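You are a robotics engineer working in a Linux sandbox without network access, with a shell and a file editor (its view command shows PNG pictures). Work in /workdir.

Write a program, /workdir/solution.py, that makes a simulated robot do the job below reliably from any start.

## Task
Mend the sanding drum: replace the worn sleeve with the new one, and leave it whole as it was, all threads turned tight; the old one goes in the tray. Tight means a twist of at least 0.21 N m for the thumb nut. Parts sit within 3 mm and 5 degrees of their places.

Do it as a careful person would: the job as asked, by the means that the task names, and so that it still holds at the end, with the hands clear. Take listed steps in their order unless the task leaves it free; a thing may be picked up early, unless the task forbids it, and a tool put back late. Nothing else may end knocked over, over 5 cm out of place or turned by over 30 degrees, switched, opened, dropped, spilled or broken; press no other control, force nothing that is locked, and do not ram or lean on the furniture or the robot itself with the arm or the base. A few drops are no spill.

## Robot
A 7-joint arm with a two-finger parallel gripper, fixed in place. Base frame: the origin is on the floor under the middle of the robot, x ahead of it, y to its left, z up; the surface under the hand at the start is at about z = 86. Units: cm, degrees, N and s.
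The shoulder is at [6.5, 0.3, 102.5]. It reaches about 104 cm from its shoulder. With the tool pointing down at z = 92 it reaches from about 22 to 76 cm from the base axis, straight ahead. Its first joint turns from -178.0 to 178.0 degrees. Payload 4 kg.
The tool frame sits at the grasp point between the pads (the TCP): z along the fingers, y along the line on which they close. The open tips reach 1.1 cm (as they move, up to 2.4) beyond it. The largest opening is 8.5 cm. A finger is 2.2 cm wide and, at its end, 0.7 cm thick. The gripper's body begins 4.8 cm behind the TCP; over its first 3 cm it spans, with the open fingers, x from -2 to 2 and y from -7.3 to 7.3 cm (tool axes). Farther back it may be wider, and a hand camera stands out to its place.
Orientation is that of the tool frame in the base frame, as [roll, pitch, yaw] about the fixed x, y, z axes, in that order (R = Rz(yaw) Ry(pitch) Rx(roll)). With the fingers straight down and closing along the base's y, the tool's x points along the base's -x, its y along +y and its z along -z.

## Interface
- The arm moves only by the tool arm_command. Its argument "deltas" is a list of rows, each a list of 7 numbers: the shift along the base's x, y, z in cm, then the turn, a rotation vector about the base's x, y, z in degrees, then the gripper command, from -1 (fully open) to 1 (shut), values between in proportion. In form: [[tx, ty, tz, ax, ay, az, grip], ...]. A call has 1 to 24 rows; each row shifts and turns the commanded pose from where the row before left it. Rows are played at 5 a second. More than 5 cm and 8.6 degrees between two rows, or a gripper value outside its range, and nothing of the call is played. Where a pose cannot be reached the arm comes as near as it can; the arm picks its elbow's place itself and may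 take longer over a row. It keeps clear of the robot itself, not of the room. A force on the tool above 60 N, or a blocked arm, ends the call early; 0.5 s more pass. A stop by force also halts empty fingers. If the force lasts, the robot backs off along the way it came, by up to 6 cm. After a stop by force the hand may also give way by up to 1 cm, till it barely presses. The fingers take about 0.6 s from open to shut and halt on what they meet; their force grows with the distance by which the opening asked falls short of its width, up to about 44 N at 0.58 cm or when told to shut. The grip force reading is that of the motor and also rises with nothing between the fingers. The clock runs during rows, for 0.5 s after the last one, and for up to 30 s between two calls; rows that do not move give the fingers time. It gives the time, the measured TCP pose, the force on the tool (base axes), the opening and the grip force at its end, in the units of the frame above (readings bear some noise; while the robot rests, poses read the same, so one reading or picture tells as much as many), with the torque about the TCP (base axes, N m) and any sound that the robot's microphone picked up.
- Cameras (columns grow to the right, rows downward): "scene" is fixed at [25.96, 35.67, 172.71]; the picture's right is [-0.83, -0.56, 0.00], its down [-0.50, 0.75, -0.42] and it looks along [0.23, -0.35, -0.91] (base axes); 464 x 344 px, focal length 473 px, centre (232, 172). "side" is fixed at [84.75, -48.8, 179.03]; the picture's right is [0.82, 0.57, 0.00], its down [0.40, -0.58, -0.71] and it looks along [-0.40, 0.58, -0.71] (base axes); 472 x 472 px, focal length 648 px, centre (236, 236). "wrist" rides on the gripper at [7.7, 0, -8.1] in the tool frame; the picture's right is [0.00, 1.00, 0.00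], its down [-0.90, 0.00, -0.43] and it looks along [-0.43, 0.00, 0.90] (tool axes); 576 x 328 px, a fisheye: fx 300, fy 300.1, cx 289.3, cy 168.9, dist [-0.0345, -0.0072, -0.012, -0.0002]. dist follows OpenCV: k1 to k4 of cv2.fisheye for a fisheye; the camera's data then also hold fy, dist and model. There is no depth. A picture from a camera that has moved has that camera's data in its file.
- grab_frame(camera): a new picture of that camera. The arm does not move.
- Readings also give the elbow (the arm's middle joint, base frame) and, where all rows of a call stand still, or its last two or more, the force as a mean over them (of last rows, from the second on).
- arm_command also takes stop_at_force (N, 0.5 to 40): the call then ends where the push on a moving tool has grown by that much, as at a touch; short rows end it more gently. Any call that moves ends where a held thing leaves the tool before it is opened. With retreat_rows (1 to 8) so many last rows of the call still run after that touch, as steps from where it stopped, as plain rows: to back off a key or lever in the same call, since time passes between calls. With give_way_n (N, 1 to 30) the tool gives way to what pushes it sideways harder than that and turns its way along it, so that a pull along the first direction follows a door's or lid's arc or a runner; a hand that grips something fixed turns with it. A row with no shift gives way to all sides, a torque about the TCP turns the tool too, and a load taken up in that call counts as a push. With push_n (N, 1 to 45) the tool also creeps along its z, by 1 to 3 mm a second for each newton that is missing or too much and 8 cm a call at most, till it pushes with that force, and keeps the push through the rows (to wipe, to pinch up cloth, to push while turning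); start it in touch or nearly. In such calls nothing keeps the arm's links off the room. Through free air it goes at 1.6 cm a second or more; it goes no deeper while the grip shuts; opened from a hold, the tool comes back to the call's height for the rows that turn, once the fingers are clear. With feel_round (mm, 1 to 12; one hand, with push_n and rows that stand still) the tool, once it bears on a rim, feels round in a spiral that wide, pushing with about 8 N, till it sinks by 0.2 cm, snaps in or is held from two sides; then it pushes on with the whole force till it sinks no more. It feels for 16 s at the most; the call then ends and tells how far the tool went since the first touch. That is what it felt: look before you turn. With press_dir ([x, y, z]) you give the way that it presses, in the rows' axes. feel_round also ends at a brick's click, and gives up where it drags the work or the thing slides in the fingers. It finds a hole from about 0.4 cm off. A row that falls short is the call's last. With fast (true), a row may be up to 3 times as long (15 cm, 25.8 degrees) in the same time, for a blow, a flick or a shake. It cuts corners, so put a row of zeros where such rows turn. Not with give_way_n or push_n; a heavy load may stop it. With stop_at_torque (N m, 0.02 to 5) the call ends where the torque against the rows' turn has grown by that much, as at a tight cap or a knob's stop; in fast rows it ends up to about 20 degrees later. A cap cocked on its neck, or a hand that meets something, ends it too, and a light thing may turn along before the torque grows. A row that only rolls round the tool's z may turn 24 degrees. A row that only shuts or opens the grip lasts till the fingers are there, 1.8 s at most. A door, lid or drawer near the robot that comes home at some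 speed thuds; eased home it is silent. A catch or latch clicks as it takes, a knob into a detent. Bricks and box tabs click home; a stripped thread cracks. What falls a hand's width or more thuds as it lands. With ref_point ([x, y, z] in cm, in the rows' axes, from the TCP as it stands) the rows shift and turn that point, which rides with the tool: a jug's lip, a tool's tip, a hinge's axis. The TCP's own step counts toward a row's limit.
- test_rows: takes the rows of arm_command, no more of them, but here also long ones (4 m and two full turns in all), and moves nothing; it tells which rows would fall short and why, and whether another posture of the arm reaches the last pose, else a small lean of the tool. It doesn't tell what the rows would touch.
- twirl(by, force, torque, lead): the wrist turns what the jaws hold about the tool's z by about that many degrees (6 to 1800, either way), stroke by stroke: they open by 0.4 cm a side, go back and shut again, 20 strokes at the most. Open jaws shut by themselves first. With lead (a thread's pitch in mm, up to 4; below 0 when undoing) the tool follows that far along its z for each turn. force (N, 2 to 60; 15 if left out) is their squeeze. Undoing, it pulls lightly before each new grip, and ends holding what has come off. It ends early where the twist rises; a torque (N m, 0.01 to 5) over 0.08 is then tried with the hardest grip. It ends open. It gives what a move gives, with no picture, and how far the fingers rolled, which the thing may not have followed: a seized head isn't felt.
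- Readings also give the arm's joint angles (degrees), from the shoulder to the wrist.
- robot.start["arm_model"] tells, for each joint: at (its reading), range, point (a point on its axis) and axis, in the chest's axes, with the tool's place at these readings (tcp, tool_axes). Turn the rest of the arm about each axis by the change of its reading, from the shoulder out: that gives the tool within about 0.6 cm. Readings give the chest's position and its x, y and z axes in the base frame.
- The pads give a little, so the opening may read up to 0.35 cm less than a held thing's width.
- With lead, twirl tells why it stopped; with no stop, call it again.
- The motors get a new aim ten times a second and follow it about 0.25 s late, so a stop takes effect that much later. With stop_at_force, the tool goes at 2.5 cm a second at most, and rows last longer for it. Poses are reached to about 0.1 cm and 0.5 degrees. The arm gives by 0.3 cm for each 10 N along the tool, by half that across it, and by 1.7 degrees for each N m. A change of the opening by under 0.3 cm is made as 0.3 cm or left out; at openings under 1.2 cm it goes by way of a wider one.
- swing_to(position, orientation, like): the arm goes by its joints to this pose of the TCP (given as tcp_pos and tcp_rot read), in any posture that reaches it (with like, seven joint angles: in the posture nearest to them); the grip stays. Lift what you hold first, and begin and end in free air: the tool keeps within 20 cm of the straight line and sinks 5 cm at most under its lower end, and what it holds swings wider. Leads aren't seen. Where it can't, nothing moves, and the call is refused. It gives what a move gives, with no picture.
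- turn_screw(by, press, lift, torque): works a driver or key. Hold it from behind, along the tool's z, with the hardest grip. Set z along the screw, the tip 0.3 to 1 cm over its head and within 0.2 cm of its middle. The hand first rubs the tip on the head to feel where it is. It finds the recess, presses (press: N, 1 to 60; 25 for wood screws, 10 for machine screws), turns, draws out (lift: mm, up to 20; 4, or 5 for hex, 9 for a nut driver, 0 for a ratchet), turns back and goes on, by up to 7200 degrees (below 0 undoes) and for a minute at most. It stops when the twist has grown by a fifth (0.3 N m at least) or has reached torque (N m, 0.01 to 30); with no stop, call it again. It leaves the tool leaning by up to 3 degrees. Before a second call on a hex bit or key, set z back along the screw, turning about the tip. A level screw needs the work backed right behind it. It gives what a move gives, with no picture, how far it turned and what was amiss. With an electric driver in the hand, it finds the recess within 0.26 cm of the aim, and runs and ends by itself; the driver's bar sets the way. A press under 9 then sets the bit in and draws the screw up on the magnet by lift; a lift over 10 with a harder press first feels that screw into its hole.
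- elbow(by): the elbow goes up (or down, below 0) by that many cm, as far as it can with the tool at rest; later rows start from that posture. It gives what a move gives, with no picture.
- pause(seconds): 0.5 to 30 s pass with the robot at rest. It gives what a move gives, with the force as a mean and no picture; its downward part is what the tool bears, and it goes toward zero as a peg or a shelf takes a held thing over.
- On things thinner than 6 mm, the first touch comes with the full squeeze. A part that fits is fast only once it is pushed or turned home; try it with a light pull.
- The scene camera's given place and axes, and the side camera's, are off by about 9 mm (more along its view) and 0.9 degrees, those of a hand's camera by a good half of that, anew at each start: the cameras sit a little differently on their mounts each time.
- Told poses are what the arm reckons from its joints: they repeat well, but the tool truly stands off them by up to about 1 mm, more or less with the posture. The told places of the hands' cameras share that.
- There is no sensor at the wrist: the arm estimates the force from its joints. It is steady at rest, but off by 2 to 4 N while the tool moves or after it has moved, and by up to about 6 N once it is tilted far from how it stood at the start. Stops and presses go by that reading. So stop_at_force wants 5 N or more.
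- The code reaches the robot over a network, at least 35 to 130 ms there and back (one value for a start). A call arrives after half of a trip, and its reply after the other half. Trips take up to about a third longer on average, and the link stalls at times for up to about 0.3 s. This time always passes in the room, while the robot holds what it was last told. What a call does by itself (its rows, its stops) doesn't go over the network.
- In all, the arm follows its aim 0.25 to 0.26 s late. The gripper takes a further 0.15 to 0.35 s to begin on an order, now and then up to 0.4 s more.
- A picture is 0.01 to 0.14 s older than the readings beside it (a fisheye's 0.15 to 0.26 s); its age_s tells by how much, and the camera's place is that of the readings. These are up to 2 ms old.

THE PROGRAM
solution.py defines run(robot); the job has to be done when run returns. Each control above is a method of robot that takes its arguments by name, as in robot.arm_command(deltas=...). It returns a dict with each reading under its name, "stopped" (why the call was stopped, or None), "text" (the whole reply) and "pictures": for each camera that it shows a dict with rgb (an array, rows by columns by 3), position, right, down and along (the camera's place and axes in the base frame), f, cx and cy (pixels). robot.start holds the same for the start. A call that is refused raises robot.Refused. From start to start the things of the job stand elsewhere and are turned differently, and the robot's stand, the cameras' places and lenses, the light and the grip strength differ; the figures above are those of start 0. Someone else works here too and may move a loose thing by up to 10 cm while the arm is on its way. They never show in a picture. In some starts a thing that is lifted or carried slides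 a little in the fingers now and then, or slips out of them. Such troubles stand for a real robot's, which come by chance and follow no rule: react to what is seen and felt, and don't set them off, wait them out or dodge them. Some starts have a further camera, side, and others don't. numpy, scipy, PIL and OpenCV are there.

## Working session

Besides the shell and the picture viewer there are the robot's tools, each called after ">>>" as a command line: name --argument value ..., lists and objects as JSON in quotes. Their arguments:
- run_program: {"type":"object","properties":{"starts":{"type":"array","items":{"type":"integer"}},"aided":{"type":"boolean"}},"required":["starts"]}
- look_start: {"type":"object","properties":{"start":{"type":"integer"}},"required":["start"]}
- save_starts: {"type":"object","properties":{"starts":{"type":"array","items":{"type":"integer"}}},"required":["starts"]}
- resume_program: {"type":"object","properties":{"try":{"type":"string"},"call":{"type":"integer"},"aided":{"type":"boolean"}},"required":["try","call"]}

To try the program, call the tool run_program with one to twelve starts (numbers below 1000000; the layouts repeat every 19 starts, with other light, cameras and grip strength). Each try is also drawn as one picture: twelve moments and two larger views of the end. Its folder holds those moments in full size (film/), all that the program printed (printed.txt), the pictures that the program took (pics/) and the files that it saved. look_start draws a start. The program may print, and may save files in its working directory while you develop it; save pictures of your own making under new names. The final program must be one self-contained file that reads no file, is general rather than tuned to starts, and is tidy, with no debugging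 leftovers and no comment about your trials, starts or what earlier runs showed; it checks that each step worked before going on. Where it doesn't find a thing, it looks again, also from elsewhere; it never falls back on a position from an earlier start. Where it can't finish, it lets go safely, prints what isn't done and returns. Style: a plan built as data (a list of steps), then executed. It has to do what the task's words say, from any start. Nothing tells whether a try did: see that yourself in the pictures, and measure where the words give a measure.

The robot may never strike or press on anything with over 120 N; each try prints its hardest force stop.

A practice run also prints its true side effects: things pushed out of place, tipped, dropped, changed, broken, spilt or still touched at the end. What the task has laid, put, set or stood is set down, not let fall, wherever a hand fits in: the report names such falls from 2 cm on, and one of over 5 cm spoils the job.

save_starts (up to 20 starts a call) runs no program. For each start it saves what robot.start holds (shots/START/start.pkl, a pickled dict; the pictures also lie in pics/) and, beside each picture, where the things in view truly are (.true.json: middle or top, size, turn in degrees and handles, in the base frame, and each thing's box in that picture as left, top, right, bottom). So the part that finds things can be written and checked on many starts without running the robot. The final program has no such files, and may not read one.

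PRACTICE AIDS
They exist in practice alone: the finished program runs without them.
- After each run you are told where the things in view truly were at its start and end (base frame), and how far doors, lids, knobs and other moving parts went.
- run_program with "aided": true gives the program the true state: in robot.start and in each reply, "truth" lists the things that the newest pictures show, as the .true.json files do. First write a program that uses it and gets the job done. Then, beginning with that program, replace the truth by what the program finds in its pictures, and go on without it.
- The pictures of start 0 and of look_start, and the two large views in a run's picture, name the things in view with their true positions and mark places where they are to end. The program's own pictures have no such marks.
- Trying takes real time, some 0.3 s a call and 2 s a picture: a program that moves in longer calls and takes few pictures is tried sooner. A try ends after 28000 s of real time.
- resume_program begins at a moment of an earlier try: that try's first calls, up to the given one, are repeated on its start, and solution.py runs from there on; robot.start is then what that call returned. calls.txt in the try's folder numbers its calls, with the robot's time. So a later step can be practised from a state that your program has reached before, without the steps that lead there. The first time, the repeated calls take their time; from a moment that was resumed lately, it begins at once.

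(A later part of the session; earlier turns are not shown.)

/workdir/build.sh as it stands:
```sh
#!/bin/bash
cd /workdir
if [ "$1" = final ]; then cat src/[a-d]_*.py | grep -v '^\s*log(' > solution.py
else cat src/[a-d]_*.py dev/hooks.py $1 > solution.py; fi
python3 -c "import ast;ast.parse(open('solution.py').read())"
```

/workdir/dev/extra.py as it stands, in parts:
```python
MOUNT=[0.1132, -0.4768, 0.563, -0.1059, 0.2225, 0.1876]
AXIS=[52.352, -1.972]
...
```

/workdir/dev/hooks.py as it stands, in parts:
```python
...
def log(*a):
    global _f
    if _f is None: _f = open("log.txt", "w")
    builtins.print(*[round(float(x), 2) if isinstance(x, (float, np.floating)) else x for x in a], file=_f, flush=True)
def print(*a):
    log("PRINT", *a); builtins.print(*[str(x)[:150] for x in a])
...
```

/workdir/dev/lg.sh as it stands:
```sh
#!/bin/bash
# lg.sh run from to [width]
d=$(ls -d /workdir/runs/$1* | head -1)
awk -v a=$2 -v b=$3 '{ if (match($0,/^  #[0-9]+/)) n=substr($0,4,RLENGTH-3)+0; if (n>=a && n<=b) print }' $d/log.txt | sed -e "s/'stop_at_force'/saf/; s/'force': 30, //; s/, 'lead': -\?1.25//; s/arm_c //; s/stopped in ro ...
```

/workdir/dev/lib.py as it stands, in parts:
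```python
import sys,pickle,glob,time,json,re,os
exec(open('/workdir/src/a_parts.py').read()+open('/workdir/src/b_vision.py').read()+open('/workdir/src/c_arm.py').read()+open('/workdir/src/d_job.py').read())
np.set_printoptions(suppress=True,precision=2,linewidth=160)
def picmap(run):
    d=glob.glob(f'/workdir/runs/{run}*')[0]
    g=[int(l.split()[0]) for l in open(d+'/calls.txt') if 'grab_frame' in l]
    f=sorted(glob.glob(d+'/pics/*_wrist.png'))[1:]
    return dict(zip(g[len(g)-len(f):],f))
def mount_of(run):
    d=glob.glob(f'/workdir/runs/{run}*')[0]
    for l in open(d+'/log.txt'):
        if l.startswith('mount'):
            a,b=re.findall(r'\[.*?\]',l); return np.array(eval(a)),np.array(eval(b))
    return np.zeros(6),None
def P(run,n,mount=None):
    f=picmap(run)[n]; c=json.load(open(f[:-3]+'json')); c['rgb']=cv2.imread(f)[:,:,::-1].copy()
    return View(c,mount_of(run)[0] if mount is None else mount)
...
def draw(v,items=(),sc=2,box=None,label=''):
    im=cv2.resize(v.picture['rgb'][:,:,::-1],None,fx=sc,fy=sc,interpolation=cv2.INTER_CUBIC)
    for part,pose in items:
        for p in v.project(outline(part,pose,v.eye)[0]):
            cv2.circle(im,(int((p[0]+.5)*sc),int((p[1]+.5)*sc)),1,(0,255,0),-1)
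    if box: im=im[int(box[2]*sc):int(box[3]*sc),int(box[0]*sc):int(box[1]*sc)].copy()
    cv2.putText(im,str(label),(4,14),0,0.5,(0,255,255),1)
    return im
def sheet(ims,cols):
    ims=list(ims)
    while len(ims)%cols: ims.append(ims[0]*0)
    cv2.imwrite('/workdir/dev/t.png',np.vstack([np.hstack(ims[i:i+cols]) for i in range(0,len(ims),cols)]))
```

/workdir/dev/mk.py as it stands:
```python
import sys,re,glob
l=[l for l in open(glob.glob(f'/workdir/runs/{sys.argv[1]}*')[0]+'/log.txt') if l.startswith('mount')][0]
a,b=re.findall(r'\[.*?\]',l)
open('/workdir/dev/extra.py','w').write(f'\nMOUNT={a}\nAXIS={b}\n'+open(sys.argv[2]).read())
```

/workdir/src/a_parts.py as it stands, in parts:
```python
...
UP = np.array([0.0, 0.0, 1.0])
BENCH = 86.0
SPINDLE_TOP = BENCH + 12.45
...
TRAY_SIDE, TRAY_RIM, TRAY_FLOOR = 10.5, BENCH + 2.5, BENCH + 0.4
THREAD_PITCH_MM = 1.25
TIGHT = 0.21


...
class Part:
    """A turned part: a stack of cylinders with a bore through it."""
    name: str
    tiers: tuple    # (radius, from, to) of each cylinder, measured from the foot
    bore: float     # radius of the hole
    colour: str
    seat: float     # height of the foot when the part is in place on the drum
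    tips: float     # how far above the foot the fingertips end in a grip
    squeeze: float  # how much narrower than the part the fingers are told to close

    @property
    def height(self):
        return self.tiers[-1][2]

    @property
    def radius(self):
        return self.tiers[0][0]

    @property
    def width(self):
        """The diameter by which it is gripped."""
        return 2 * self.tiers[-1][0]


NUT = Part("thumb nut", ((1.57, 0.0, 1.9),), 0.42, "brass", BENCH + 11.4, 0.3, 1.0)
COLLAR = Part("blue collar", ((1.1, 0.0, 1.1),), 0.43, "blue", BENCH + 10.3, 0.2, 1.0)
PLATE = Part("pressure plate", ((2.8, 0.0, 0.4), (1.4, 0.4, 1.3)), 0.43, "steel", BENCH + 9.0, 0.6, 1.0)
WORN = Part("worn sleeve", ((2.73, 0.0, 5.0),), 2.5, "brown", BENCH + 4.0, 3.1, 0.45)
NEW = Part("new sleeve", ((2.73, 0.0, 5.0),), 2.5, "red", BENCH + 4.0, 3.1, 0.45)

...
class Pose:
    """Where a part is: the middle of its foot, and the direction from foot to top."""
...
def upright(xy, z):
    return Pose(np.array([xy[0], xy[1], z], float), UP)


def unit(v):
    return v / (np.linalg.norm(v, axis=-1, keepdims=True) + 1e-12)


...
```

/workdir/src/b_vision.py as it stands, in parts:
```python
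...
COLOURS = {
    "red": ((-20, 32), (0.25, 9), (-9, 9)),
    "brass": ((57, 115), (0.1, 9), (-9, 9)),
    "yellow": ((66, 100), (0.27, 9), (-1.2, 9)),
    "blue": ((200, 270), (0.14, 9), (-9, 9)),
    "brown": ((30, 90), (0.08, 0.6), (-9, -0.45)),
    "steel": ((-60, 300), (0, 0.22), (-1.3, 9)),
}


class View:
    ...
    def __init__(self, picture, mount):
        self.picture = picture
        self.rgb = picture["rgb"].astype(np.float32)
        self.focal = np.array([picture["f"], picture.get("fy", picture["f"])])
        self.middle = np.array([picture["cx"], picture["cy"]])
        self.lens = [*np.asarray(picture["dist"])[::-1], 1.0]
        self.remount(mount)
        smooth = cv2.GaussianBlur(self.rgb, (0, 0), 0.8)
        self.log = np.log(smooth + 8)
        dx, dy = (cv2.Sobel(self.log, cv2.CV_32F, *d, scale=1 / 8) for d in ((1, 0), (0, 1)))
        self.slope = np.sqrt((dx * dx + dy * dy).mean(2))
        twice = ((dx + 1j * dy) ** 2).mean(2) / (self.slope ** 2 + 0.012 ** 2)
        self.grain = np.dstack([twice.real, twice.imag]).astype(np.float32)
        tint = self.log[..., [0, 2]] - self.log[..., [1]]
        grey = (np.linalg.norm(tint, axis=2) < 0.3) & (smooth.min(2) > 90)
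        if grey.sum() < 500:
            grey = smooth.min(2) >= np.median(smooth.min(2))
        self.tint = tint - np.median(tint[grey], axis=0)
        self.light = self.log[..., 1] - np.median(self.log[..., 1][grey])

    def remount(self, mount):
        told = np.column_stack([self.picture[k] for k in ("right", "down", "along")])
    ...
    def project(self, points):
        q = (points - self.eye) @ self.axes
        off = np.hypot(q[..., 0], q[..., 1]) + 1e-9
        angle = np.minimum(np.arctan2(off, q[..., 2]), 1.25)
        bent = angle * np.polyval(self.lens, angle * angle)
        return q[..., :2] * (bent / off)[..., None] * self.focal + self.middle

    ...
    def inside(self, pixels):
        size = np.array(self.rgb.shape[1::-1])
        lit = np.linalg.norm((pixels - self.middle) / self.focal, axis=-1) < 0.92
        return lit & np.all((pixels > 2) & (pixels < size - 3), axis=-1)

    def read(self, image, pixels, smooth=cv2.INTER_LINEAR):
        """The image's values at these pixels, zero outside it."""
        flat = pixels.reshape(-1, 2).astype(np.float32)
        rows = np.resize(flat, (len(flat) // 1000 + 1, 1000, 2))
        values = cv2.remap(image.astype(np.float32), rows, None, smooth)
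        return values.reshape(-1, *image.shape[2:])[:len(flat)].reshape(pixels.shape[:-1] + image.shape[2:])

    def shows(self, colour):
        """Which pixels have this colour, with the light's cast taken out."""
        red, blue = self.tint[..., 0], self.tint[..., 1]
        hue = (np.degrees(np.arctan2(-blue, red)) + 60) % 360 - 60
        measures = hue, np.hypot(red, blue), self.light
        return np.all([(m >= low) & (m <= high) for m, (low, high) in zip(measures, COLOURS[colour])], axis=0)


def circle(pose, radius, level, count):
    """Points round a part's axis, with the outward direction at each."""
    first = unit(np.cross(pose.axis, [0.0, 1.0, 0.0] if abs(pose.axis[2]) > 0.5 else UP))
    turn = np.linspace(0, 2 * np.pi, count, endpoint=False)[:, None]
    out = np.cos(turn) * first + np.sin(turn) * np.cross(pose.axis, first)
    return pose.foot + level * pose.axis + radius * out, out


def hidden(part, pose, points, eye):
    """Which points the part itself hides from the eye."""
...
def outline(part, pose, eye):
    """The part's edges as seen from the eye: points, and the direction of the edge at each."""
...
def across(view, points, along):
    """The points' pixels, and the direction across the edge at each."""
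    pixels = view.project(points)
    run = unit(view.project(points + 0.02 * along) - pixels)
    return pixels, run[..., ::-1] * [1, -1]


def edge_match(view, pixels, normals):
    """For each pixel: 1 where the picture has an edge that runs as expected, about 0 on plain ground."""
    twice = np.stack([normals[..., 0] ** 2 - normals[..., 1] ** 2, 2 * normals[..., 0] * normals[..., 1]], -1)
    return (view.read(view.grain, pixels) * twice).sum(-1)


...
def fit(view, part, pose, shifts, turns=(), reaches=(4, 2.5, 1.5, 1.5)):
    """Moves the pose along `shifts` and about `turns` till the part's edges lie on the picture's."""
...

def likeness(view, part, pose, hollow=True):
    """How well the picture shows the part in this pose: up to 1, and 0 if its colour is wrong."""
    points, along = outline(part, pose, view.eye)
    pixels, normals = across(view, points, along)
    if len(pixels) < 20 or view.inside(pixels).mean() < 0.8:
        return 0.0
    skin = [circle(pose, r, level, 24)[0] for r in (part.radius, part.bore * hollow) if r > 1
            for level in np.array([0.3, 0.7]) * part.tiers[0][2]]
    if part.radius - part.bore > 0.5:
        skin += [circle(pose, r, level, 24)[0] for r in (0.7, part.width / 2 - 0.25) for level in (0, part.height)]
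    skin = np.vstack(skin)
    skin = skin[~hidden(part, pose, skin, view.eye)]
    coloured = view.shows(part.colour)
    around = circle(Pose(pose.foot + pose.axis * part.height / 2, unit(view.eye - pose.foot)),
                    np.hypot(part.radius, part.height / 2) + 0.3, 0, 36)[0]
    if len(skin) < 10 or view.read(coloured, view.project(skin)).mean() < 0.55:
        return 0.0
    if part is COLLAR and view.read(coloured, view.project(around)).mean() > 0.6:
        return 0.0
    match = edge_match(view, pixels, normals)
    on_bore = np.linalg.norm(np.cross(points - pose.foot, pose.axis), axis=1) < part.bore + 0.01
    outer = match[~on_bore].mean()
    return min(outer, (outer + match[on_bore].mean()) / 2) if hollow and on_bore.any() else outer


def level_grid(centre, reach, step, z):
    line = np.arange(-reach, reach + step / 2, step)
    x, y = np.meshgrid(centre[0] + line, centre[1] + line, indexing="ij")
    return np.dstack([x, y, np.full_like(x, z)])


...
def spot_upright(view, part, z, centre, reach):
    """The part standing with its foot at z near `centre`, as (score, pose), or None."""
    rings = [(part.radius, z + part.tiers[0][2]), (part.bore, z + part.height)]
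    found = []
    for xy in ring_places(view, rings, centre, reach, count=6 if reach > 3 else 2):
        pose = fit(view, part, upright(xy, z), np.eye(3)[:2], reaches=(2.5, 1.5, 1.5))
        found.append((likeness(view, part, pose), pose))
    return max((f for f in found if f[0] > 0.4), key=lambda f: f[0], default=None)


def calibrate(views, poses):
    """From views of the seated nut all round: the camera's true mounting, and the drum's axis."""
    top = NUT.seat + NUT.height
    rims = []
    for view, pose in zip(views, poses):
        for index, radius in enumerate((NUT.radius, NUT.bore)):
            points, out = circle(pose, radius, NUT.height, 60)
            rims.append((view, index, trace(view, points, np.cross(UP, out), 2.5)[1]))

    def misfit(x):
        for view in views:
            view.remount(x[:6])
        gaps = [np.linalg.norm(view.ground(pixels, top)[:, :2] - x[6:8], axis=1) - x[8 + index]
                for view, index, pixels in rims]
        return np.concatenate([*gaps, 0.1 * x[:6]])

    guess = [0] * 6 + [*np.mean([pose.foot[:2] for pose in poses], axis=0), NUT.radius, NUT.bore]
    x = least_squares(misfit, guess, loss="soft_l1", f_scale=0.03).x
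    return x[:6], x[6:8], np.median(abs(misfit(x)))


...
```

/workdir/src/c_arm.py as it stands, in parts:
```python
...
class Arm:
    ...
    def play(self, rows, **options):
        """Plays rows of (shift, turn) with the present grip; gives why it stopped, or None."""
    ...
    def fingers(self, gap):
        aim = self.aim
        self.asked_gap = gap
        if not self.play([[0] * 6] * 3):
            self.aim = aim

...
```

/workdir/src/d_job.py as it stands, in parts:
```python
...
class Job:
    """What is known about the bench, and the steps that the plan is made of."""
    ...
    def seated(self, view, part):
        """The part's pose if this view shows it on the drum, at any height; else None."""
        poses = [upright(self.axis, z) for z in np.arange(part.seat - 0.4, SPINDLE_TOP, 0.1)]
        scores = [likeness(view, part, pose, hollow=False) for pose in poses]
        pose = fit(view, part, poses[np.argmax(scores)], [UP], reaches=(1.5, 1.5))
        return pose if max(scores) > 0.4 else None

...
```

```bash
cd /workdir; dev/lg.sh 011_start4 0 200 270 | grep -v "gap 4\.[0-9]* 0\." | sed 's/ el [0-9.]*//; s/\[52\.[0-9]*, -[0-9.]*, /[/; s/ t [0-9.]*//; s/ j3\/7 [-0-9.]*//' | cut -c1-200
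```

```text
NUT ([98.3], -90.0, 0)
  #2  [100.42] [-179.9, 0.4, -122.3] F [-0.2, -0.6, 0.1] Tz 0.0 gap 3.11 34.4 -81.2 
  #3  [100.42] [-179.9, 0.3, -120.8] F [2.3, -3.6, -0.3] Tz 0.03 gap 3.11 34.7 -80.0 
  #4  [100.42] [-179.9, 0.3, -118.7] F [2.0, -4.2, 0.6] Tz 0.03 gap 3.11 34.6 -78.3 
  #5  [100.42] [-179.9, 0.2, -116.8] F [0.6, -2.6, 1.2] Tz 0.02 gap 3.11 34.5 -76.7 
  #6  [100.42] [-179.9, 0.1, -114.6] F [0.8, -2.3, 1.5] Tz 0.0 gap 3.11 34.5 -74.9 
  #7  [100.42] [-179.9, 0.0, -112.6] F [0.8, -3.1, 1.8] Tz 0.01 gap 3.11 34.8 -73.3 
  #8  [100.42] [-179.9, 0.0, -110.7] F [0.6, -4.3, 0.8] Tz 0.1 gap 3.11 35.0 -71.7 
  #9  [100.42] [-179.9, 0.0, -108.8] F [-0.2, -3.2, 0.0] Tz 0.05 gap 3.11 35.3 -70.1 
  #10  [100.42] [-179.9, -0.1, -106.8] F [0.1, -2.0, -0.2] Tz 0.09 gap 3.11 34.7 -68.5 
  #11  [100.42] [-179.9, -0.1, -104.5] F [0.3, -1.2, -0.2] Tz -0.03 gap 3.11 34.9 -66.6 
  #12  [100.42] [-180.0, 0.1, -102.6] F [0.3, -1.3, 0.7] Tz -0.01 gap 3.11 35.0 -64.9 
NUT ([98.3], -70.0, 0)
  #13  [100.49] [179.9, 0.2, 117.7] F [0.0, -2.6, 0.0] Tz 0.06 gap 3.11 34.3 75.7 
NUT ([98.4], 150.0, 0)
  #16  [100.52] [-179.7, -0.1, -122.7] F [1.7, -2.0, 1.0] Tz 0.12 gap 3.11 34.3 -78.8 
  #17  [100.58] [179.9, 0.4, 117.6] F [0.3, -1.8, 0.2] Tz 0.26 gap 3.11 34.2 75.6 
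  #22  [100.57] [-179.7, 0.0, -122.6] F [2.6, -0.6, 1.7] Tz 0.05 gap 3.11 33.9 -78.7 
  #23  [100.66] [179.8, 0.4, 117.6] F [-0.3, -1.0, -3.5] Tz -0.02 gap 3.11 34.3 75.7 
  #28  [100.65] [-179.8, 0.1, -122.6] F [1.1, -0.3, 0.9] Tz 0.05 gap 3.11 34.4 -78.8 
  #29  [100.71] [179.9, 0.5, 117.4] F [1.4, -1.9, -4.7] Tz -0.06 gap 3.11 33.6 75.5 
  #34  [100.68] [-179.9, 0.1, -122.3] F [1.5, -2.6, 1.6] Tz 0.02 gap 3.11 33.8 -78.5 
  #35  [100.74] [180.0, 0.4, 117.4] F [1.3, -1.9, -2.1] Tz 0.05 gap 3.11 34.2 75.7 
  #40  [100.66] [-179.8, 0.2, -122.5] F [2.6, -0.5, -0.2] Tz 0.13 gap 3.11 33.6 -78.6 
  #41  [100.77] [179.8, 0.5, 117.5] F [-1.0, -1.7, -0.1] Tz 0.18 gap 3.11 33.8 75.7 
  #46  [100.74] [-179.9, 0.2, -122.5] F [-0.3, -0.1, 1.3] Tz 0.34 gap 3.11 33.9 -78.6 
  #47  [100.84] [180.0, 0.3, 117.6] F [1.4, -0.9, 0.2] Tz 0.0 gap 3.11 34.2 76.0 
  #52  [100.83] [-179.9, 0.0, -122.3] F [-0.1, 0.6, -0.3] Tz -0.02 gap 3.11 34.0 -78.6 
  #53  [100.91] [179.9, 0.4, 117.5] F [0.6, -1.5, -2.5] Tz 0.05 gap 3.11 34.0 75.8 
NUT ([99.0], 33.0, 0)
  #54 {saf: 10} [100.91] [179.9, 0.3, 117.5] F [0.6, -1.9, -1.6] Tz 0.01 gap 3.11 34.0 75.9 row 4: FORCE
  #59  [101.1] [-179.6, 0.2, -122.7] F [0.1, -0.6, -0.2] Tz 0.1 gap 3.11 34.7 -78.9 
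  #60  [101.26] [-179.9, 0.3, 117.6] F [0.7, -0.2, 2.1] Tz -0.01 gap 3.11 33.8 76.2 
NUT ([99.2], -86.0, 1)
  #61 {saf: 10} [102.28] [-179.9, 0.2, 117.5] F [-1.0, 0.4, 1.6] Tz 0.12 gap 3.11 34.0 76.8 
NUT ([100.2], -86.0, 1)
LOWER
  #62 {saf: 7} [101.45] [-179.9, 0.2, 117.5] F [-1.1, 0.0, 2.6] Tz 0.22 gap 3.11 33.6 76.3 row 7: FORCE
  #63 {saf: 7} [101.45] [-179.9, 0.2, 117.5] F [0.0, 0.1, 2.1] Tz 0.18 gap 3.11 33.6 76.4 row 3: FORCE
NUT ([99.4], -86.0, 1)
  #64 {'stop_at_torque': 0.4} [101.27] [-179.8, 0.4, -122.5] F [0.2, 1.1, -0.6] Tz -0.04 gap 3.04 32.5 -78.6 
  #67  [101.32] [-180.0, 0.1, 117.7] F [0.4, -0.2, -0.6] Tz -0.01 gap 3.04 34.0 76.5 
  #68 {'stop_at_torque': 0.4} [101.25] [-179.9, 0.2, -122.7] F [-2.5, -4.5, -0.2] Tz 0.24 gap 3.04 33.8 -78.6 
  #71  [101.24] [-179.9, 0.1, 117.6] F [-0.4, 1.3, -0.9] Tz 0.1 gap 3.04 34.2 76.5 
  #72 {'stop_at_torque': 0.4} [101.15] [-179.8, 0.4, -122.8] F [-1.6, -2.1, 0.4] Tz 0.04 gap 3.04 33.6 -78.4 
  #75  [101.15] [179.9, 0.0, 117.5] F [-0.7, 0.8, -1.3] Tz 0.07 gap 3.04 34.4 76.5 
  #76 {'stop_at_torque': 0.4} [101.05] [-179.8, 0.3, -122.9] F [-0.6, -3.0, 0.3] Tz -0.04 gap 3.04 33.7 -78.5 
  #79  [101.05] [180.0, 0.2, 117.5] F [0.8, 0.2, -0.7] Tz 0.04 gap 3.04 34.0 76.3 
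  #80 {'stop_at_torque': 0.4} [100.99] [-179.8, 0.1, -122.7] F [-3.0, -3.3, 1.2] Tz -0.04 gap 3.04 34.2 -78.5 
  #83  [100.96] [180.0, 0.0, 117.4] F [0.1, -0.6, 0.9] Tz 0.19 gap 3.04 33.9 76.2 
  #84 {'stop_at_torque': 0.4} [100.87] [-179.7, 0.3, -122.7] F [-0.8, -0.9, -0.3] Tz -0.01 gap 3.04 34.1 -78.3 
  #87  [100.85] [-179.8, 0.0, 117.7] F [-0.4, 0.2, 0.1] Tz 0.05 gap 3.04 33.7 76.3 
  #88 {'stop_at_torque': 0.4} [100.79] [-179.8, 0.2, -122.8] F [-0.9, -2.2, -0.4] Tz 0.15 gap 3.04 34.1 -78.4 
  #91  [100.69] [-179.9, 0.0, 117.5] F [-1.9, 2.0, 0.2] Tz 0.06 gap 3.04 34.7 76.1 
  #92 {'stop_at_torque': 0.4} [100.62] [-179.7, 0.3, -123.0] F [-2.0, -4.6, -0.2] Tz 0.08 gap 3.04 34.1 -78.1 
NUT ([98.5], 162.0, 0)
  #95  [100.63] [180.0, 0.2, 117.5] F [-1.6, -0.1, 1.0] Tz 0.18 gap 3.04 34.1 76.2 
  #96 {'stop_at_torque': 0.4} [100.54] [-179.8, 0.2, -122.9] F [-0.6, -5.0, -0.7] Tz 0.08 gap 3.04 34.3 -78.1 
NUT ([98.4], -78.0, 0)
  #99  [100.51] [179.8, 0.2, 117.4] F [-0.4, -0.4, -0.4] Tz 0.06 gap 3.04 34.1 76.1 
  #100 {'stop_at_torque': 0.4} [100.46] [-179.7, 0.2, -122.9] F [-2.6, -5.9, -0.5] Tz 0.16 gap 3.04 34.1 -77.9 
NUT ([98.3], 42.0, 0)
  #103  [100.48] [179.9, 0.1, 117.5] F [-1.3, 0.6, 3.2] Tz 0.12 gap 3.04 34.2 76.2 
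  #104 {'stop_at_torque': 0.4} [100.33] [179.7, -0.2, -31.5] F [-1.1, 1.3, 2.3] Tz -0.1 gap 3.08 36.2 -21.2 row 8: the torque grew by the amount asked; the commanded pose is now the measured one
NUT ([98.3], 18.0, 0)
FINE
  #107  [100.33] [179.8, 0.1, -1.3] F [0.9, -3.2, -0.5] Tz 0.09 gap 3.08 33.9 0.5 
  #108  [100.32] [179.7, 0.0, -3.8] F [1.5, -4.2, 0.8] Tz 0.4 gap 3.08 34.3 -1.9 
  #109  [100.32] [179.6, 0.0, -6.9] F [0.6, -3.4, 1.1] Tz 0.35 gap 3.11 34.9 -4.8 
  #110  [100.31] [179.9, 0.2, -10.0] F [0.3, -2.8, 0.5] Tz 0.28 gap 3.11 35.3 -7.5 
  #111  [100.31] [180.0, -0.1, -13.0] F [-0.8, -1.7, -1.5] Tz 0.2 gap 3.11 36.1 -10.2 
  #112  [100.31] [180.0, -0.1, -16.1] F [-0.4, -0.8, -1.8] Tz 0.22 gap 3.11 35.8 -13.0 
  #113  [100.3] [-180.0, -0.1, -19.2] F [-0.6, -0.6, -0.6] Tz 0.0 gap 3.11 34.9 -15.9 
  #114  [100.3] [-179.9, -0.1, -22.4] F [-0.1, 1.8, -1.1] Tz 0.05 gap 3.08 34.1 -18.8 
  #115  [100.3] [-179.9, -0.1, -25.6] F [0.4, 1.5, -0.3] Tz -0.04 gap 3.04 33.5 -21.7 
NUT ([98.3], 17.0, 0)
  #118  [100.37] [179.7, -0.1, 4.3] F [0.4, -2.0, -0.3] Tz -0.2 gap 3.04 34.0 -1.2 
  #119  [100.37] [179.7, -0.1, 2.2] F [0.0, -1.9, -0.2] Tz 0.13 gap 3.04 32.9 -3.1 
  #120  [100.37] [179.6, -0.2, -0.7] F [-0.9, -3.5, 0.5] Tz 0.21 gap 3.04 33.4 -5.8 
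  #121  [100.36] [179.8, -0.1, -3.8] F [0.7, -2.5, 0.9] Tz 0.47 gap 3.08 35.0 -8.4 
  #122  [100.35] [179.8, -0.1, -6.8] F [-0.1, -3.6, 0.4] Tz 0.31 gap 3.11 35.2 -11.2 
  #123  [100.35] [179.7, -0.2, -10.2] F [0.2, -3.4, -0.1] Tz 0.27 gap 3.11 35.7 -14.4 
  #124  [100.34] [179.9, -0.1, -13.2] F [1.2, -2.1, -0.3] Tz 0.29 gap 3.11 36.1 -16.9 
  #125  [100.34] [179.9, -0.1, -16.2] F [0.4, -1.9, 0.7] Tz 0.11 gap 3.11 36.0 -19.6 
  #126  [100.33] [-180.0, -0.1, -19.3] F [-0.1, 0.0, 0.2] Tz 0.3 gap 3.11 35.9 -22.4 
NUT ([98.3], 15.0, 0)
```

```bash
cd /workdir/dev && cat > x1.py <<'EOF'

def _run(robot):
    job=Job(robot); arm=job.arm
    arm.mount=np.array(MOUNT); job.axis=np.array(AXIS); arm.asked_gap=4.72
    def nut():
        r=robot.r.grab_frame(camera="wrist")
        t=[t for t in r["truth"] if t["name"]=="thumb nut"]
        return t and t[0]["yaw"]
    def roll(deg, dz, step=24, **o):
        n=int(np.ceil(abs(deg)/step))
        return arm.play([[0,0,dz/n,0,0,deg/n]]*n+[[0]*6]*2, **o)
    def series(name,deg,n):
        out=[]
        for k in range(n):
            roll(deg,0); r=arm.reply
            out.append(f"{r['tcp_rot'][2]:.1f}/{nut()}/{r['ft_torque'][2]}/{r['finger_gap']}")
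        log("S",name,"  ".join(out))
    roll(10,0)
    arm.fingers(0)
    series("tighten",-3,20)
    arm.fingers(4.2); arm.fingers(0)
    series("undo",2,16)
    arm.fingers(4.2)
    series("free",-3,10)
    arm.fingers(0)
    series("tighten",-3,16)
    arm.fingers(4.2)
    for th in (0.25,0.3,0.4,0.5,0.6):
        roll(-arm.heading+30,0); arm.fingers(0); a=arm.heading; why=roll(-60,0,step=3,stop_at_torque=th); log("S stop",th,round(arm.heading-a,1),nut(),arm.reply['ft_torque'][2],why); arm.fingers(4.2)
    for th in (0.1,0.15,0.2,0.25):
        roll(-arm.heading+30,0); a=arm.heading; why=roll(-60,0,step=3,stop_at_torque=th); log("S free stop",th,round(arm.heading-a,1),arm.reply['ft_torque'][2],why)
EOF
python3 mk.py 009_start4 x1.py; cd ..;  ./build.sh dev/extra.py
```

```text
(no output)
```

>>> resume_program --try "009_start4" --call 40 --aided true

```text
start 4: the program ran to its end; ended at 221 s after 164 calls; force stops 0; side effects: none; picture: runs/012_start4/film.png
truly, at the start (base frame, cm): new sleeve middle [43.5, -3.3, 88.5], turned 16.0 degrees; pressure plate middle [52.4, -2.0, 95.6], turned -90.0 degrees; blue collar middle [52.4, -2.0, 96.8], turned -90.0 degrees; thumb nut middle [52.4, -2.0, 98.3], turned -90.0 degrees; worn sleeve middle [52.4, -2.0, 92.5], turned -90.0 degrees; drum scrap top [54.8, 11.5, 86.4], turned -116.0 degrees; vice jaw middle [38.4, -25.0, 93.0], slid to 0.0 (shut 0.0, open 8.0); vice screw bar middle [30.9, -25.0, 90.6], turned to 0.0 degrees (shut 0.0, open 200.0)
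truly, at the end (base frame, cm): new sleeve middle [43.5, -3.3, 88.5], turned 16.0 degrees; pressure plate middle [52.4, -2.0, 95.6], turned -90.0 degrees; blue collar middle [52.4, -2.0, 96.8], turned -90.0 degrees; thumb nut middle [52.4, -2.0, 98.3], turned -115.0 degrees; worn sleeve middle [52.4, -2.0, 92.5], turned -90.0 degrees; drum scrap top [54.8, 11.5, 86.4], turned -116.0 degrees; tray middle [54.8, 11.5, 87.2], turned -116.0 degrees; open wax tin middle [70.0, -10.0, 87.1], turned -90.0 degrees; pencil middle [65.5, 13.0, 86.4], turned -85.0 degrees; vice jaw middle [38.4, -25.0, 93.0], slid to 0.0 (shut 0.0, open 8.0); vice screw bar middle [30.9, -25.0, 90.6], turned to 0.0 degrees (shut 0.0, open 200.0); sanding disc middle [87.5, 9.0, 99.0], turned to 0.0 degrees (shut 0.0, open 360.0); pine offcut middle [67.0, 30.0, 87.0], turned -80.0 degrees; finishing sponge middle [73.0, -33.0, 87.6]; wooden mallet middle [81.0, -18.0, 89.0], turned 2.0 degrees; dowel pin middle [77.0, 30.6, 89.4], turned -90.0 degrees
truly, parts that move: vice jaw slides from 0 (shut) to 80 (open) mm: 0 at the start, 0 to 0 on the way, 0 at the end; vice screw bar turns from 0 (shut) to 200 (open) degrees: 0 at the start, 0 to 0 on the way, 0 at the end; sanding disc turns from 0 (shut) to 360 (open) degrees: 0 at the start, 0 to 0 on the way, 0 at the end; sander switch turns from -10 (shut) to 10 (open) degrees: -10 at the start, -10 to -10 on the way, -10 at the end
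```

```bash
cd /workdir; grep "^S" runs/012_start4/log.txt | cut -c1-700; grep -i -c "sound\|crack" runs/012_start4/log.txt
```

```text
S tighten 4.5/-93.0/0.11/3.08  1.7/-96.0/0.44/3.08  -1.2/-99.0/0.28/3.08  -4.0/-102.0/0.25/3.08  -7.0/-105.0/0.5/3.11  -9.8/-107.0/0.51/3.11  -12.8/-107.0/0.41/3.11  -16.2/-108.0/0.34/3.11  -18.9/-108.0/0.19/3.11  -22.3/-108.0/0.17/3.11  -25.1/-108.0/0.14/3.11  -28.3/-108.0/0.09/3.08  -31.4/-108.0/0.22/3.04  -34.0/-108.0/0.44/3.04  -36.7/-110.0/0.31/3.04  -39.5/-112.0/0.45/3.04  -42.7/-112.0/0.54/3.08  -45.8/-112.0/0.29/3.11  -48.9/-113.0/0.25/3.11  -52.0/-113.0/0.29/3.11
S undo -50.8/-113.0/-0.12/3.11  -48.8/-112.0/0.06/3.11  -46.8/-112.0/0.0/3.11  -44.6/-112.0/0.07/3.11  -42.4/-112.0/-0.02/3.08  -40.5/-112.0/0.08/3.08  -38.7/-112.0/-0.01/3.04  -37.0/-112.0/-0.16/3.04  -35.2/-111.0/-0.39/3.04  -32.8/-109.0/-0.03/3.04  -30.8/-107.0/0.16/3.04  -29.0/-106.0/-0.15/3.04  -26.7/-104.0/0.15/3.04  -24.9/-102.0/0.02/3.04  -22.5/-99.0/0.06/3.04  -20.7/-97.0/-0.02/3.04
S free -23.3/-97.0/0.02/4.17  -26.6/-97.0/0.07/4.17  -29.3/-97.0/0.12/4.17  -32.4/-97.0/0.14/4.17  -35.6/-97.0/0.08/4.17  -38.6/-97.0/0.01/4.17  -41.5/-97.0/0.1/4.17  -44.2/-97.0/0.11/4.17  -47.4/-97.0/0.04/4.17  -50.5/-97.0/0.07/4.17
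S tighten -53.3/-99.0/0.1/3.04  -56.2/-102.0/0.29/3.04  -59.0/-104.0/0.29/3.04  -61.8/-106.0/0.47/3.04  -64.8/-108.0/0.5/3.04  -67.9/-111.0/0.54/3.04  -70.7/-112.0/0.48/3.08  -74.0/-113.0/0.26/3.08  -76.9/-113.0/0.24/3.11  -79.9/-113.0/0.26/3.11  -83.1/-113.0/0.19/3.11  -86.0/-114.0/0.2/3.11  -89.2/-114.0/0.06/3.11  -92.2/-114.0/0.11/3.08  -95.4/-114.0/-0.02/3.08  -97.9/-114.0/0.15/3.04
S stop 0.25 -7.9 -114.0 -0.18 stopped in row 4: the torque grew by the amount asked; the commanded pose is now the measured one
S stop 0.3 -7.6 -113.0 -0.13 stopped in row 4: the torque grew by the amount asked; the commanded pose is now the measured one
S stop 0.4 -9.8 -113.0 -0.12 stopped in row 5: the torque grew by the amount asked; the commanded pose is now the measured one
S stop 0.5 -10.3 -114.0 -0.05 stopped in row 5: the torque grew by the amount asked; the commanded pose is now the measured one
S stop 0.6 -59.8 -115.0 0.15 None
S free stop 0.1 -10.2 -0.01 stopped in row 4: the torque grew by the amount asked; the commanded pose is now the measured one
S free stop 0.15 -13.6 0.06 stopped in row 5: the torque grew by the amount asked; the commanded pose is now the measured one
S free stop 0.2 -29.0 0.1 stopped in row 11: the torque grew by the amount asked; the commanded pose is now the measured one
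S free stop 0.25 -60.0 0.11 None
0
```

```bash
cd /workdir && python3 - <<'EOF'
def sub(p,*pairs):
    s=open(p).read()
    for a,b in pairs:
        assert s.count(a)==1,(p,a,s.count(a))
        s=s.replace(a,b)
    open(p,'w').write(s)
sub('src/a_parts.py',
('''THREAD_PITCH_MM = 1.25
TIGHT = 0.21
''','''BLOCK_TOP = BENCH + 2.6
THREAD_START = SPINDLE_TOP - 0.3
THREAD_PITCH = 0.125
TIGHT = 0.21
'''),
('''    @property
    def radius(self):
        return self.tiers[0][0]
''','''    @property
    def radius(self):
        return max(self.tiers)[0]
'''),
('((1.57, 0.0, 1.9),)','((0.9, 0.0, 0.7), (1.57, 0.7, 1.9))'),
('((2.73, 0.0, 5.0),), 2.5, "brown"','((2.74, 0.0, 5.0),), 2.5, "brown"'),
('((2.73, 0.0, 5.0),), 2.5, "red"','((2.74, 0.0, 5.0),), 2.5, "red"'),
('(1.4, 0.4, 1.3)), 0.43','(1.4, 0.4, 1.3)), 0.42'))
s=open('src/b_vision.py').read()
a=s.index('def likeness'); b=s.index('def level_grid')
s=s[:a]+'''def skin(part, pose, eye, hollow):
    """Points on the part's surface that the eye sees."""
    rings = [(r, low + share * (high - low)) for r, low, high in part.tiers for share in (0.3, 0.7)]
    if part.bore < 1:
        rings += [(r, level) for outer, *levels in part.tiers for r in (0.65, outer - 0.2) for level in levels]
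    elif hollow:
        rings += [(part.bore, level) for _, level in rings]
    points = np.vstack([circle(pose, r, level, 24)[0] for r, level in rings])
    return points[~hidden(part, pose, points, eye)]


def likeness(view, part, pose, hollow=True):
    """How well the picture shows the part in this pose: up to 1, and 0 if its colour is wrong."""
    points, along = outline(part, pose, view.eye)
    pixels, normals = across(view, points, along)
    surface = skin(part, pose, view.eye, hollow)
    if len(pixels) < 20 or len(surface) < 10 or view.inside(pixels).mean() < 0.8:
        return 0.0
    coloured = view.shows(part.colour)
    around = circle(Pose(pose.foot + pose.axis * part.height / 2, unit(view.eye - pose.foot)),
                    np.hypot(part.radius, part.height / 2) + 0.3, 0, 36)[0]
    if view.read(coloured, view.project(surface)).mean() < 0.55:
        return 0.0
    if part is COLLAR and view.read(coloured, view.project(around)).mean() > 0.6:
        return 0.0
    match = edge_match(view, pixels, normals)
    off = np.linalg.norm(np.cross(points - pose.foot, pose.axis), axis=1)
    outer = match[off > part.bore + 0.01].mean()
    radii = [r for r, _, _ in part.tiers] + [part.bore] * hollow
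    rims = [match[on].mean() for on in (abs(off - r) < 0.01 for r in radii) if on.sum() > 20]
    return (outer + min(outer, *rims)) / 2 if rims else outer


'''+s[b:]
open('src/b_vision.py','w').write(s)
sub('src/b_vision.py',
('rings = [(part.radius, z + part.tiers[0][2]),','rings = [(part.radius, z + max(part.tiers)[2]),'),
('''        red, blue = self.tint[..., 0], self.tint[..., 1]
        hue = (np.degrees(np.arctan2(-blue, red)) + 60) % 360 - 60
        measures = hue, np.hypot(red, blue), self.light
        return np.all([(m >= low) & (m <= high) for m, (low, high) in zip(measures, COLOURS[colour])], axis=0)
''','''        if colour not in self.masks:
            red, blue = self.tint[..., 0], self.tint[..., 1]
            measures = (np.degrees(np.arctan2(-blue, red)) + 60) % 360 - 60, np.hypot(red, blue), self.light
            mask = np.all([(m >= low) & (m <= high) for m, (low, high) in zip(measures, COLOURS[colour])], axis=0)
            if colour in GLOSSY:
                mask |= (self.rgb.min(2) > 200) & (self.light > 0.12)
            self.masks[colour] = mask.astype(np.float32)
        return self.masks[colour]
'''),
('''        self.light = self.log[..., 1] - np.median(self.log[..., 1][grey])
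''','''        self.light = self.log[..., 1] - np.median(self.log[..., 1][grey])
        self.masks = {}
'''),
('''    "steel": ((-60, 300), (0, 0.22), (-1.3, 9)),
}
''','''    "steel": ((-60, 300), (0, 0.22), (-1.3, 9)),
}
GLOSSY = ("brass", "steel")  # these may also glare white
'''),
('cv2.remap(image.astype(np.float32), rows','cv2.remap(np.asarray(image, np.float32), rows'),
('points, out = circle(pose, radius, NUT.height, 60)','points, out = circle(pose, radius, NUT.height, 60)'))
EOF
cd dev && cat >> lib.py <<'EOF'
def truths(run):
    d=glob.glob(f'/workdir/runs/{run}*')[0]; out={}
    for l in open(d+'/log.txt'):
        m=re.match(r'  #(\d+) pic (.*)',l)
        if m: out[int(m[1])]={k:(np.array(eval(c)),int(t)) for k,c,t in re.findall(r'(\w+) (\[.*?\]) (\d+)',m[2])}
    return out
KEY={'thu':NUT,'blu':COLLAR,'pre':PLATE,'wor':WORN,'new':NEW}
EOF
cat > t4.py <<'EOF'
from lib import *
# seated(): true and false scores in views from over the drum
for run in sys.argv[1:]:
    m,ax=mount_of(run); T=truths(run)
    for n in picmap(run):
        if n<20 or n not in T: continue
        v=P(run,n)
        if abs(v.eye[2]-113.3)>0.3 or abs(np.linalg.norm(v.eye[:2]-ax)-7.7)>0.8: continue
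        out=[]
        for k,part in KEY.items():
            zs=np.arange(part.seat-0.4,SPINDLE_TOP,0.1); sc=[likeness(v,part,upright(ax,z),False) for z in zs]
            z=fit(v,part,upright(ax,zs[np.argmax(sc)]),[UP],reaches=(1.5,1.5)).foot[2]
            on=k in T[n] and np.linalg.norm(T[n][k][0][:2]-ax)<0.5 and T[n][k][0][2]<100
            out.append(f"{k}{'*' if on else ' '}{max(sc):.2f} {z-part.seat:+.2f}")
        print(run[-1],n,' | '.join(out))
EOF
time python3 t4.py 008 009_start3 009_start2
```

```text
8 32 thu*0.83 -0.02 | blu*0.00 -0.47 | pre*0.47 -0.00 | wor*0.64 +0.24 | new 0.00 -0.43
8 46 thu*0.86 +0.74 | blu*0.00 -0.47 | pre*0.41 -0.01 | wor*0.55 -0.01 | new 0.00 -0.44
8 73 thu 0.00 -0.52 | blu*0.86 -0.03 | pre*0.71 +0.02 | wor*0.80 +0.55 | new 0.00 -0.49
8 97 thu 0.04 -0.44 | blu 0.00 -0.39 | pre*0.57 -0.02 | wor*0.79 +0.49 | new 0.00 -0.29
8 120 thu 0.00 -0.44 | blu 0.00 -0.48 | pre 0.22 +1.07 | wor*0.87 -0.41 | new 0.00 -0.41
3 135 thu 0.00 -0.34 | blu 0.00 -0.45 | pre 0.06 +2.34 | wor 0.53 +8.29 | new 0.00 -0.41
2 32 thu*0.78 -0.02 | blu*0.00 -0.48 | pre*0.43 +0.02 | wor*0.60 +0.02 | new 0.00 -0.35
2 46 thu*0.82 +0.74 | blu*0.00 -0.27 | pre*0.40 +0.03 | wor*0.53 -0.01 | new 0.00 -0.35
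2 70 thu 0.00 -0.40 | blu*0.82 +0.02 | pre*0.74 +0.07 | wor*0.85 +0.56 | new 0.00 -0.49
2 98 thu 0.05 -0.42 | blu 0.00 -0.32 | pre*0.58 +0.04 | wor*0.84 +0.50 | new 0.00 -0.61
real	0m17.500s
user	0m17.233s
sys	0m0.309s
```

```bash
cd /workdir && python3 - <<'EOF'
s=open('src/b_vision.py').read()
s=s.replace("+ [part.bore] * hollow","+ [part.bore] * (hollow or part.bore > 1)")
open('src/b_vision.py','w').write(s)
EOF
cd dev && sed -i 's/abs(v.eye\[2\]-113.3)>0.3 or abs(np.linalg.norm(v.eye\[:2\]-ax)-7.7)>0.8/abs(v.eye[2]-113.3)>1.3 or abs(np.linalg.norm(v.eye[:2]-ax)-7.7)>1.3/' t4.py && python3 t4.py 008 009_start3; cat > t2.py <<'EOF'
from lib import *
ims=[]
for run,n,part in (('008',120,WORN),('009_start3',173,NEW)):
    m,ax=mount_of(run); v=P(run,n)
    c=v.project(np.array([*ax,94.])); box=(int(c[0])-60,int(c[0])+60,int(c[1])-65,int(c[1])+55)
    ims+=[draw(v,[(part,upright(ax,90))],box=box,sc=4),draw(v,box=box,sc=4)]
    print([round(likeness(v,part,upright(ax,z),False),2) for z in np.arange(89.4,91,.2)])
sheet(ims,4)
EOF
python3 t2.py
```

```text
8 20 thu*0.91 -0.00 | blu*0.00 -0.54 | pre*0.45 +0.00 | wor*0.00 -0.33 | new 0.00 -0.33
8 32 thu*0.83 -0.02 | blu*0.00 -0.47 | pre*0.47 -0.00 | wor*0.27 -0.43 | new 0.00 -0.43
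8 46 thu*0.86 +0.74 | blu*0.00 -0.47 | pre*0.41 -0.01 | wor*0.27 -0.44 | new 0.00 -0.44
8 73 thu 0.00 -0.52 | blu*0.86 -0.03 | pre*0.71 +0.02 | wor*0.51 -0.49 | new 0.00 -0.49
8 97 thu 0.04 -0.44 | blu 0.00 -0.39 | pre*0.57 -0.02 | wor*0.45 +0.90 | new 0.00 -0.29
8 120 thu 0.00 -0.44 | blu 0.00 -0.48 | pre 0.22 +1.07 | wor*0.87 -0.41 | new 0.00 -0.41
3 20 thu*0.91 -0.01 | blu*0.00 -0.51 | pre*0.41 +0.03 | wor*0.00 -0.56 | new 0.00 -0.56
3 32 thu*0.82 +0.00 | blu*0.00 -0.47 | pre*0.41 +0.05 | wor*0.35 -0.37 | new 0.00 -0.37
3 41 thu 0.00 -0.40 | blu*0.84 -0.01 | pre*0.61 +0.01 | wor*0.52 -0.41 | new 0.00 -0.41
3 79 thu 0.00 -0.48 | blu*0.80 +0.00 | pre*0.67 +0.12 | wor*0.53 +0.64 | new 0.00 -0.45
3 103 thu 0.09 -0.19 | blu 0.00 -0.30 | pre*0.60 +0.11 | wor*0.58 +0.63 | new 0.00 -0.43
3 128 thu 0.00 -0.50 | blu 0.00 -0.32 | pre 0.23 +1.16 | wor*0.87 -0.35 | new 0.00 -0.35
3 135 thu 0.00 -0.34 | blu 0.00 -0.45 | pre 0.06 +2.34 | wor 0.47 +8.08 | new 0.00 -0.41
3 163 thu 0.00 -0.54 | blu 0.00 -0.41 | pre 0.00 -0.38 | wor 0.00 -0.47 | new 0.00 -0.47
3 173 thu 0.00 -0.44 | blu 0.00 -0.38 | pre 0.27 +1.19 | wor 0.00 -0.32 | new*0.84 +0.04
3 199 thu 0.00 -0.42 | blu 0.00 -0.31 | pre 0.07 +2.16 | wor 0.00 -0.03 | new*0.64 +0.03
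3 211 thu 0.00 -0.42 | blu 0.00 -0.35 | pre*0.59 -0.06 | wor 0.00 -0.27 | new*0.51 +0.49
3 228 thu 0.11 -0.48 | blu 0.00 -0.42 | pre*0.58 -0.10 | wor 0.00 -0.32 | new*0.49 +0.86
3 239 thu 0.00 -0.41 | blu*0.81 -0.16 | pre*0.72 -0.07 | wor 0.00 -0.31 | new*0.52 -0.31
3 253 thu 0.00 -0.40 | blu*0.80 -0.15 | pre*0.71 -0.04 | wor 0.00 -0.44 | new*0.44 -0.44
3 265 thu 0.09 +0.20 | blu*0.80 -0.00 | pre*0.70 -0.08 | wor 0.00 -0.39 | new*0.47 -0.39
3 268 thu 0.11 +0.10 | blu*0.82 -0.01 | pre*0.70 -0.08 | wor 0.00 -0.22 | new*0.47 +0.86
[np.float64(0.85), np.float64(0.87), np.float64(0.85), np.float64(0.82), np.float64(0.77), np.float64(0.66), np.float64(0.61), np.float64(0.58)]
[np.float64(0.79), np.float64(0.83), np.float64(0.83), np.float64(0.83), np.float64(0.82), np.float64(0.76), np.float64(0.7), np.float64(0.66)]
```

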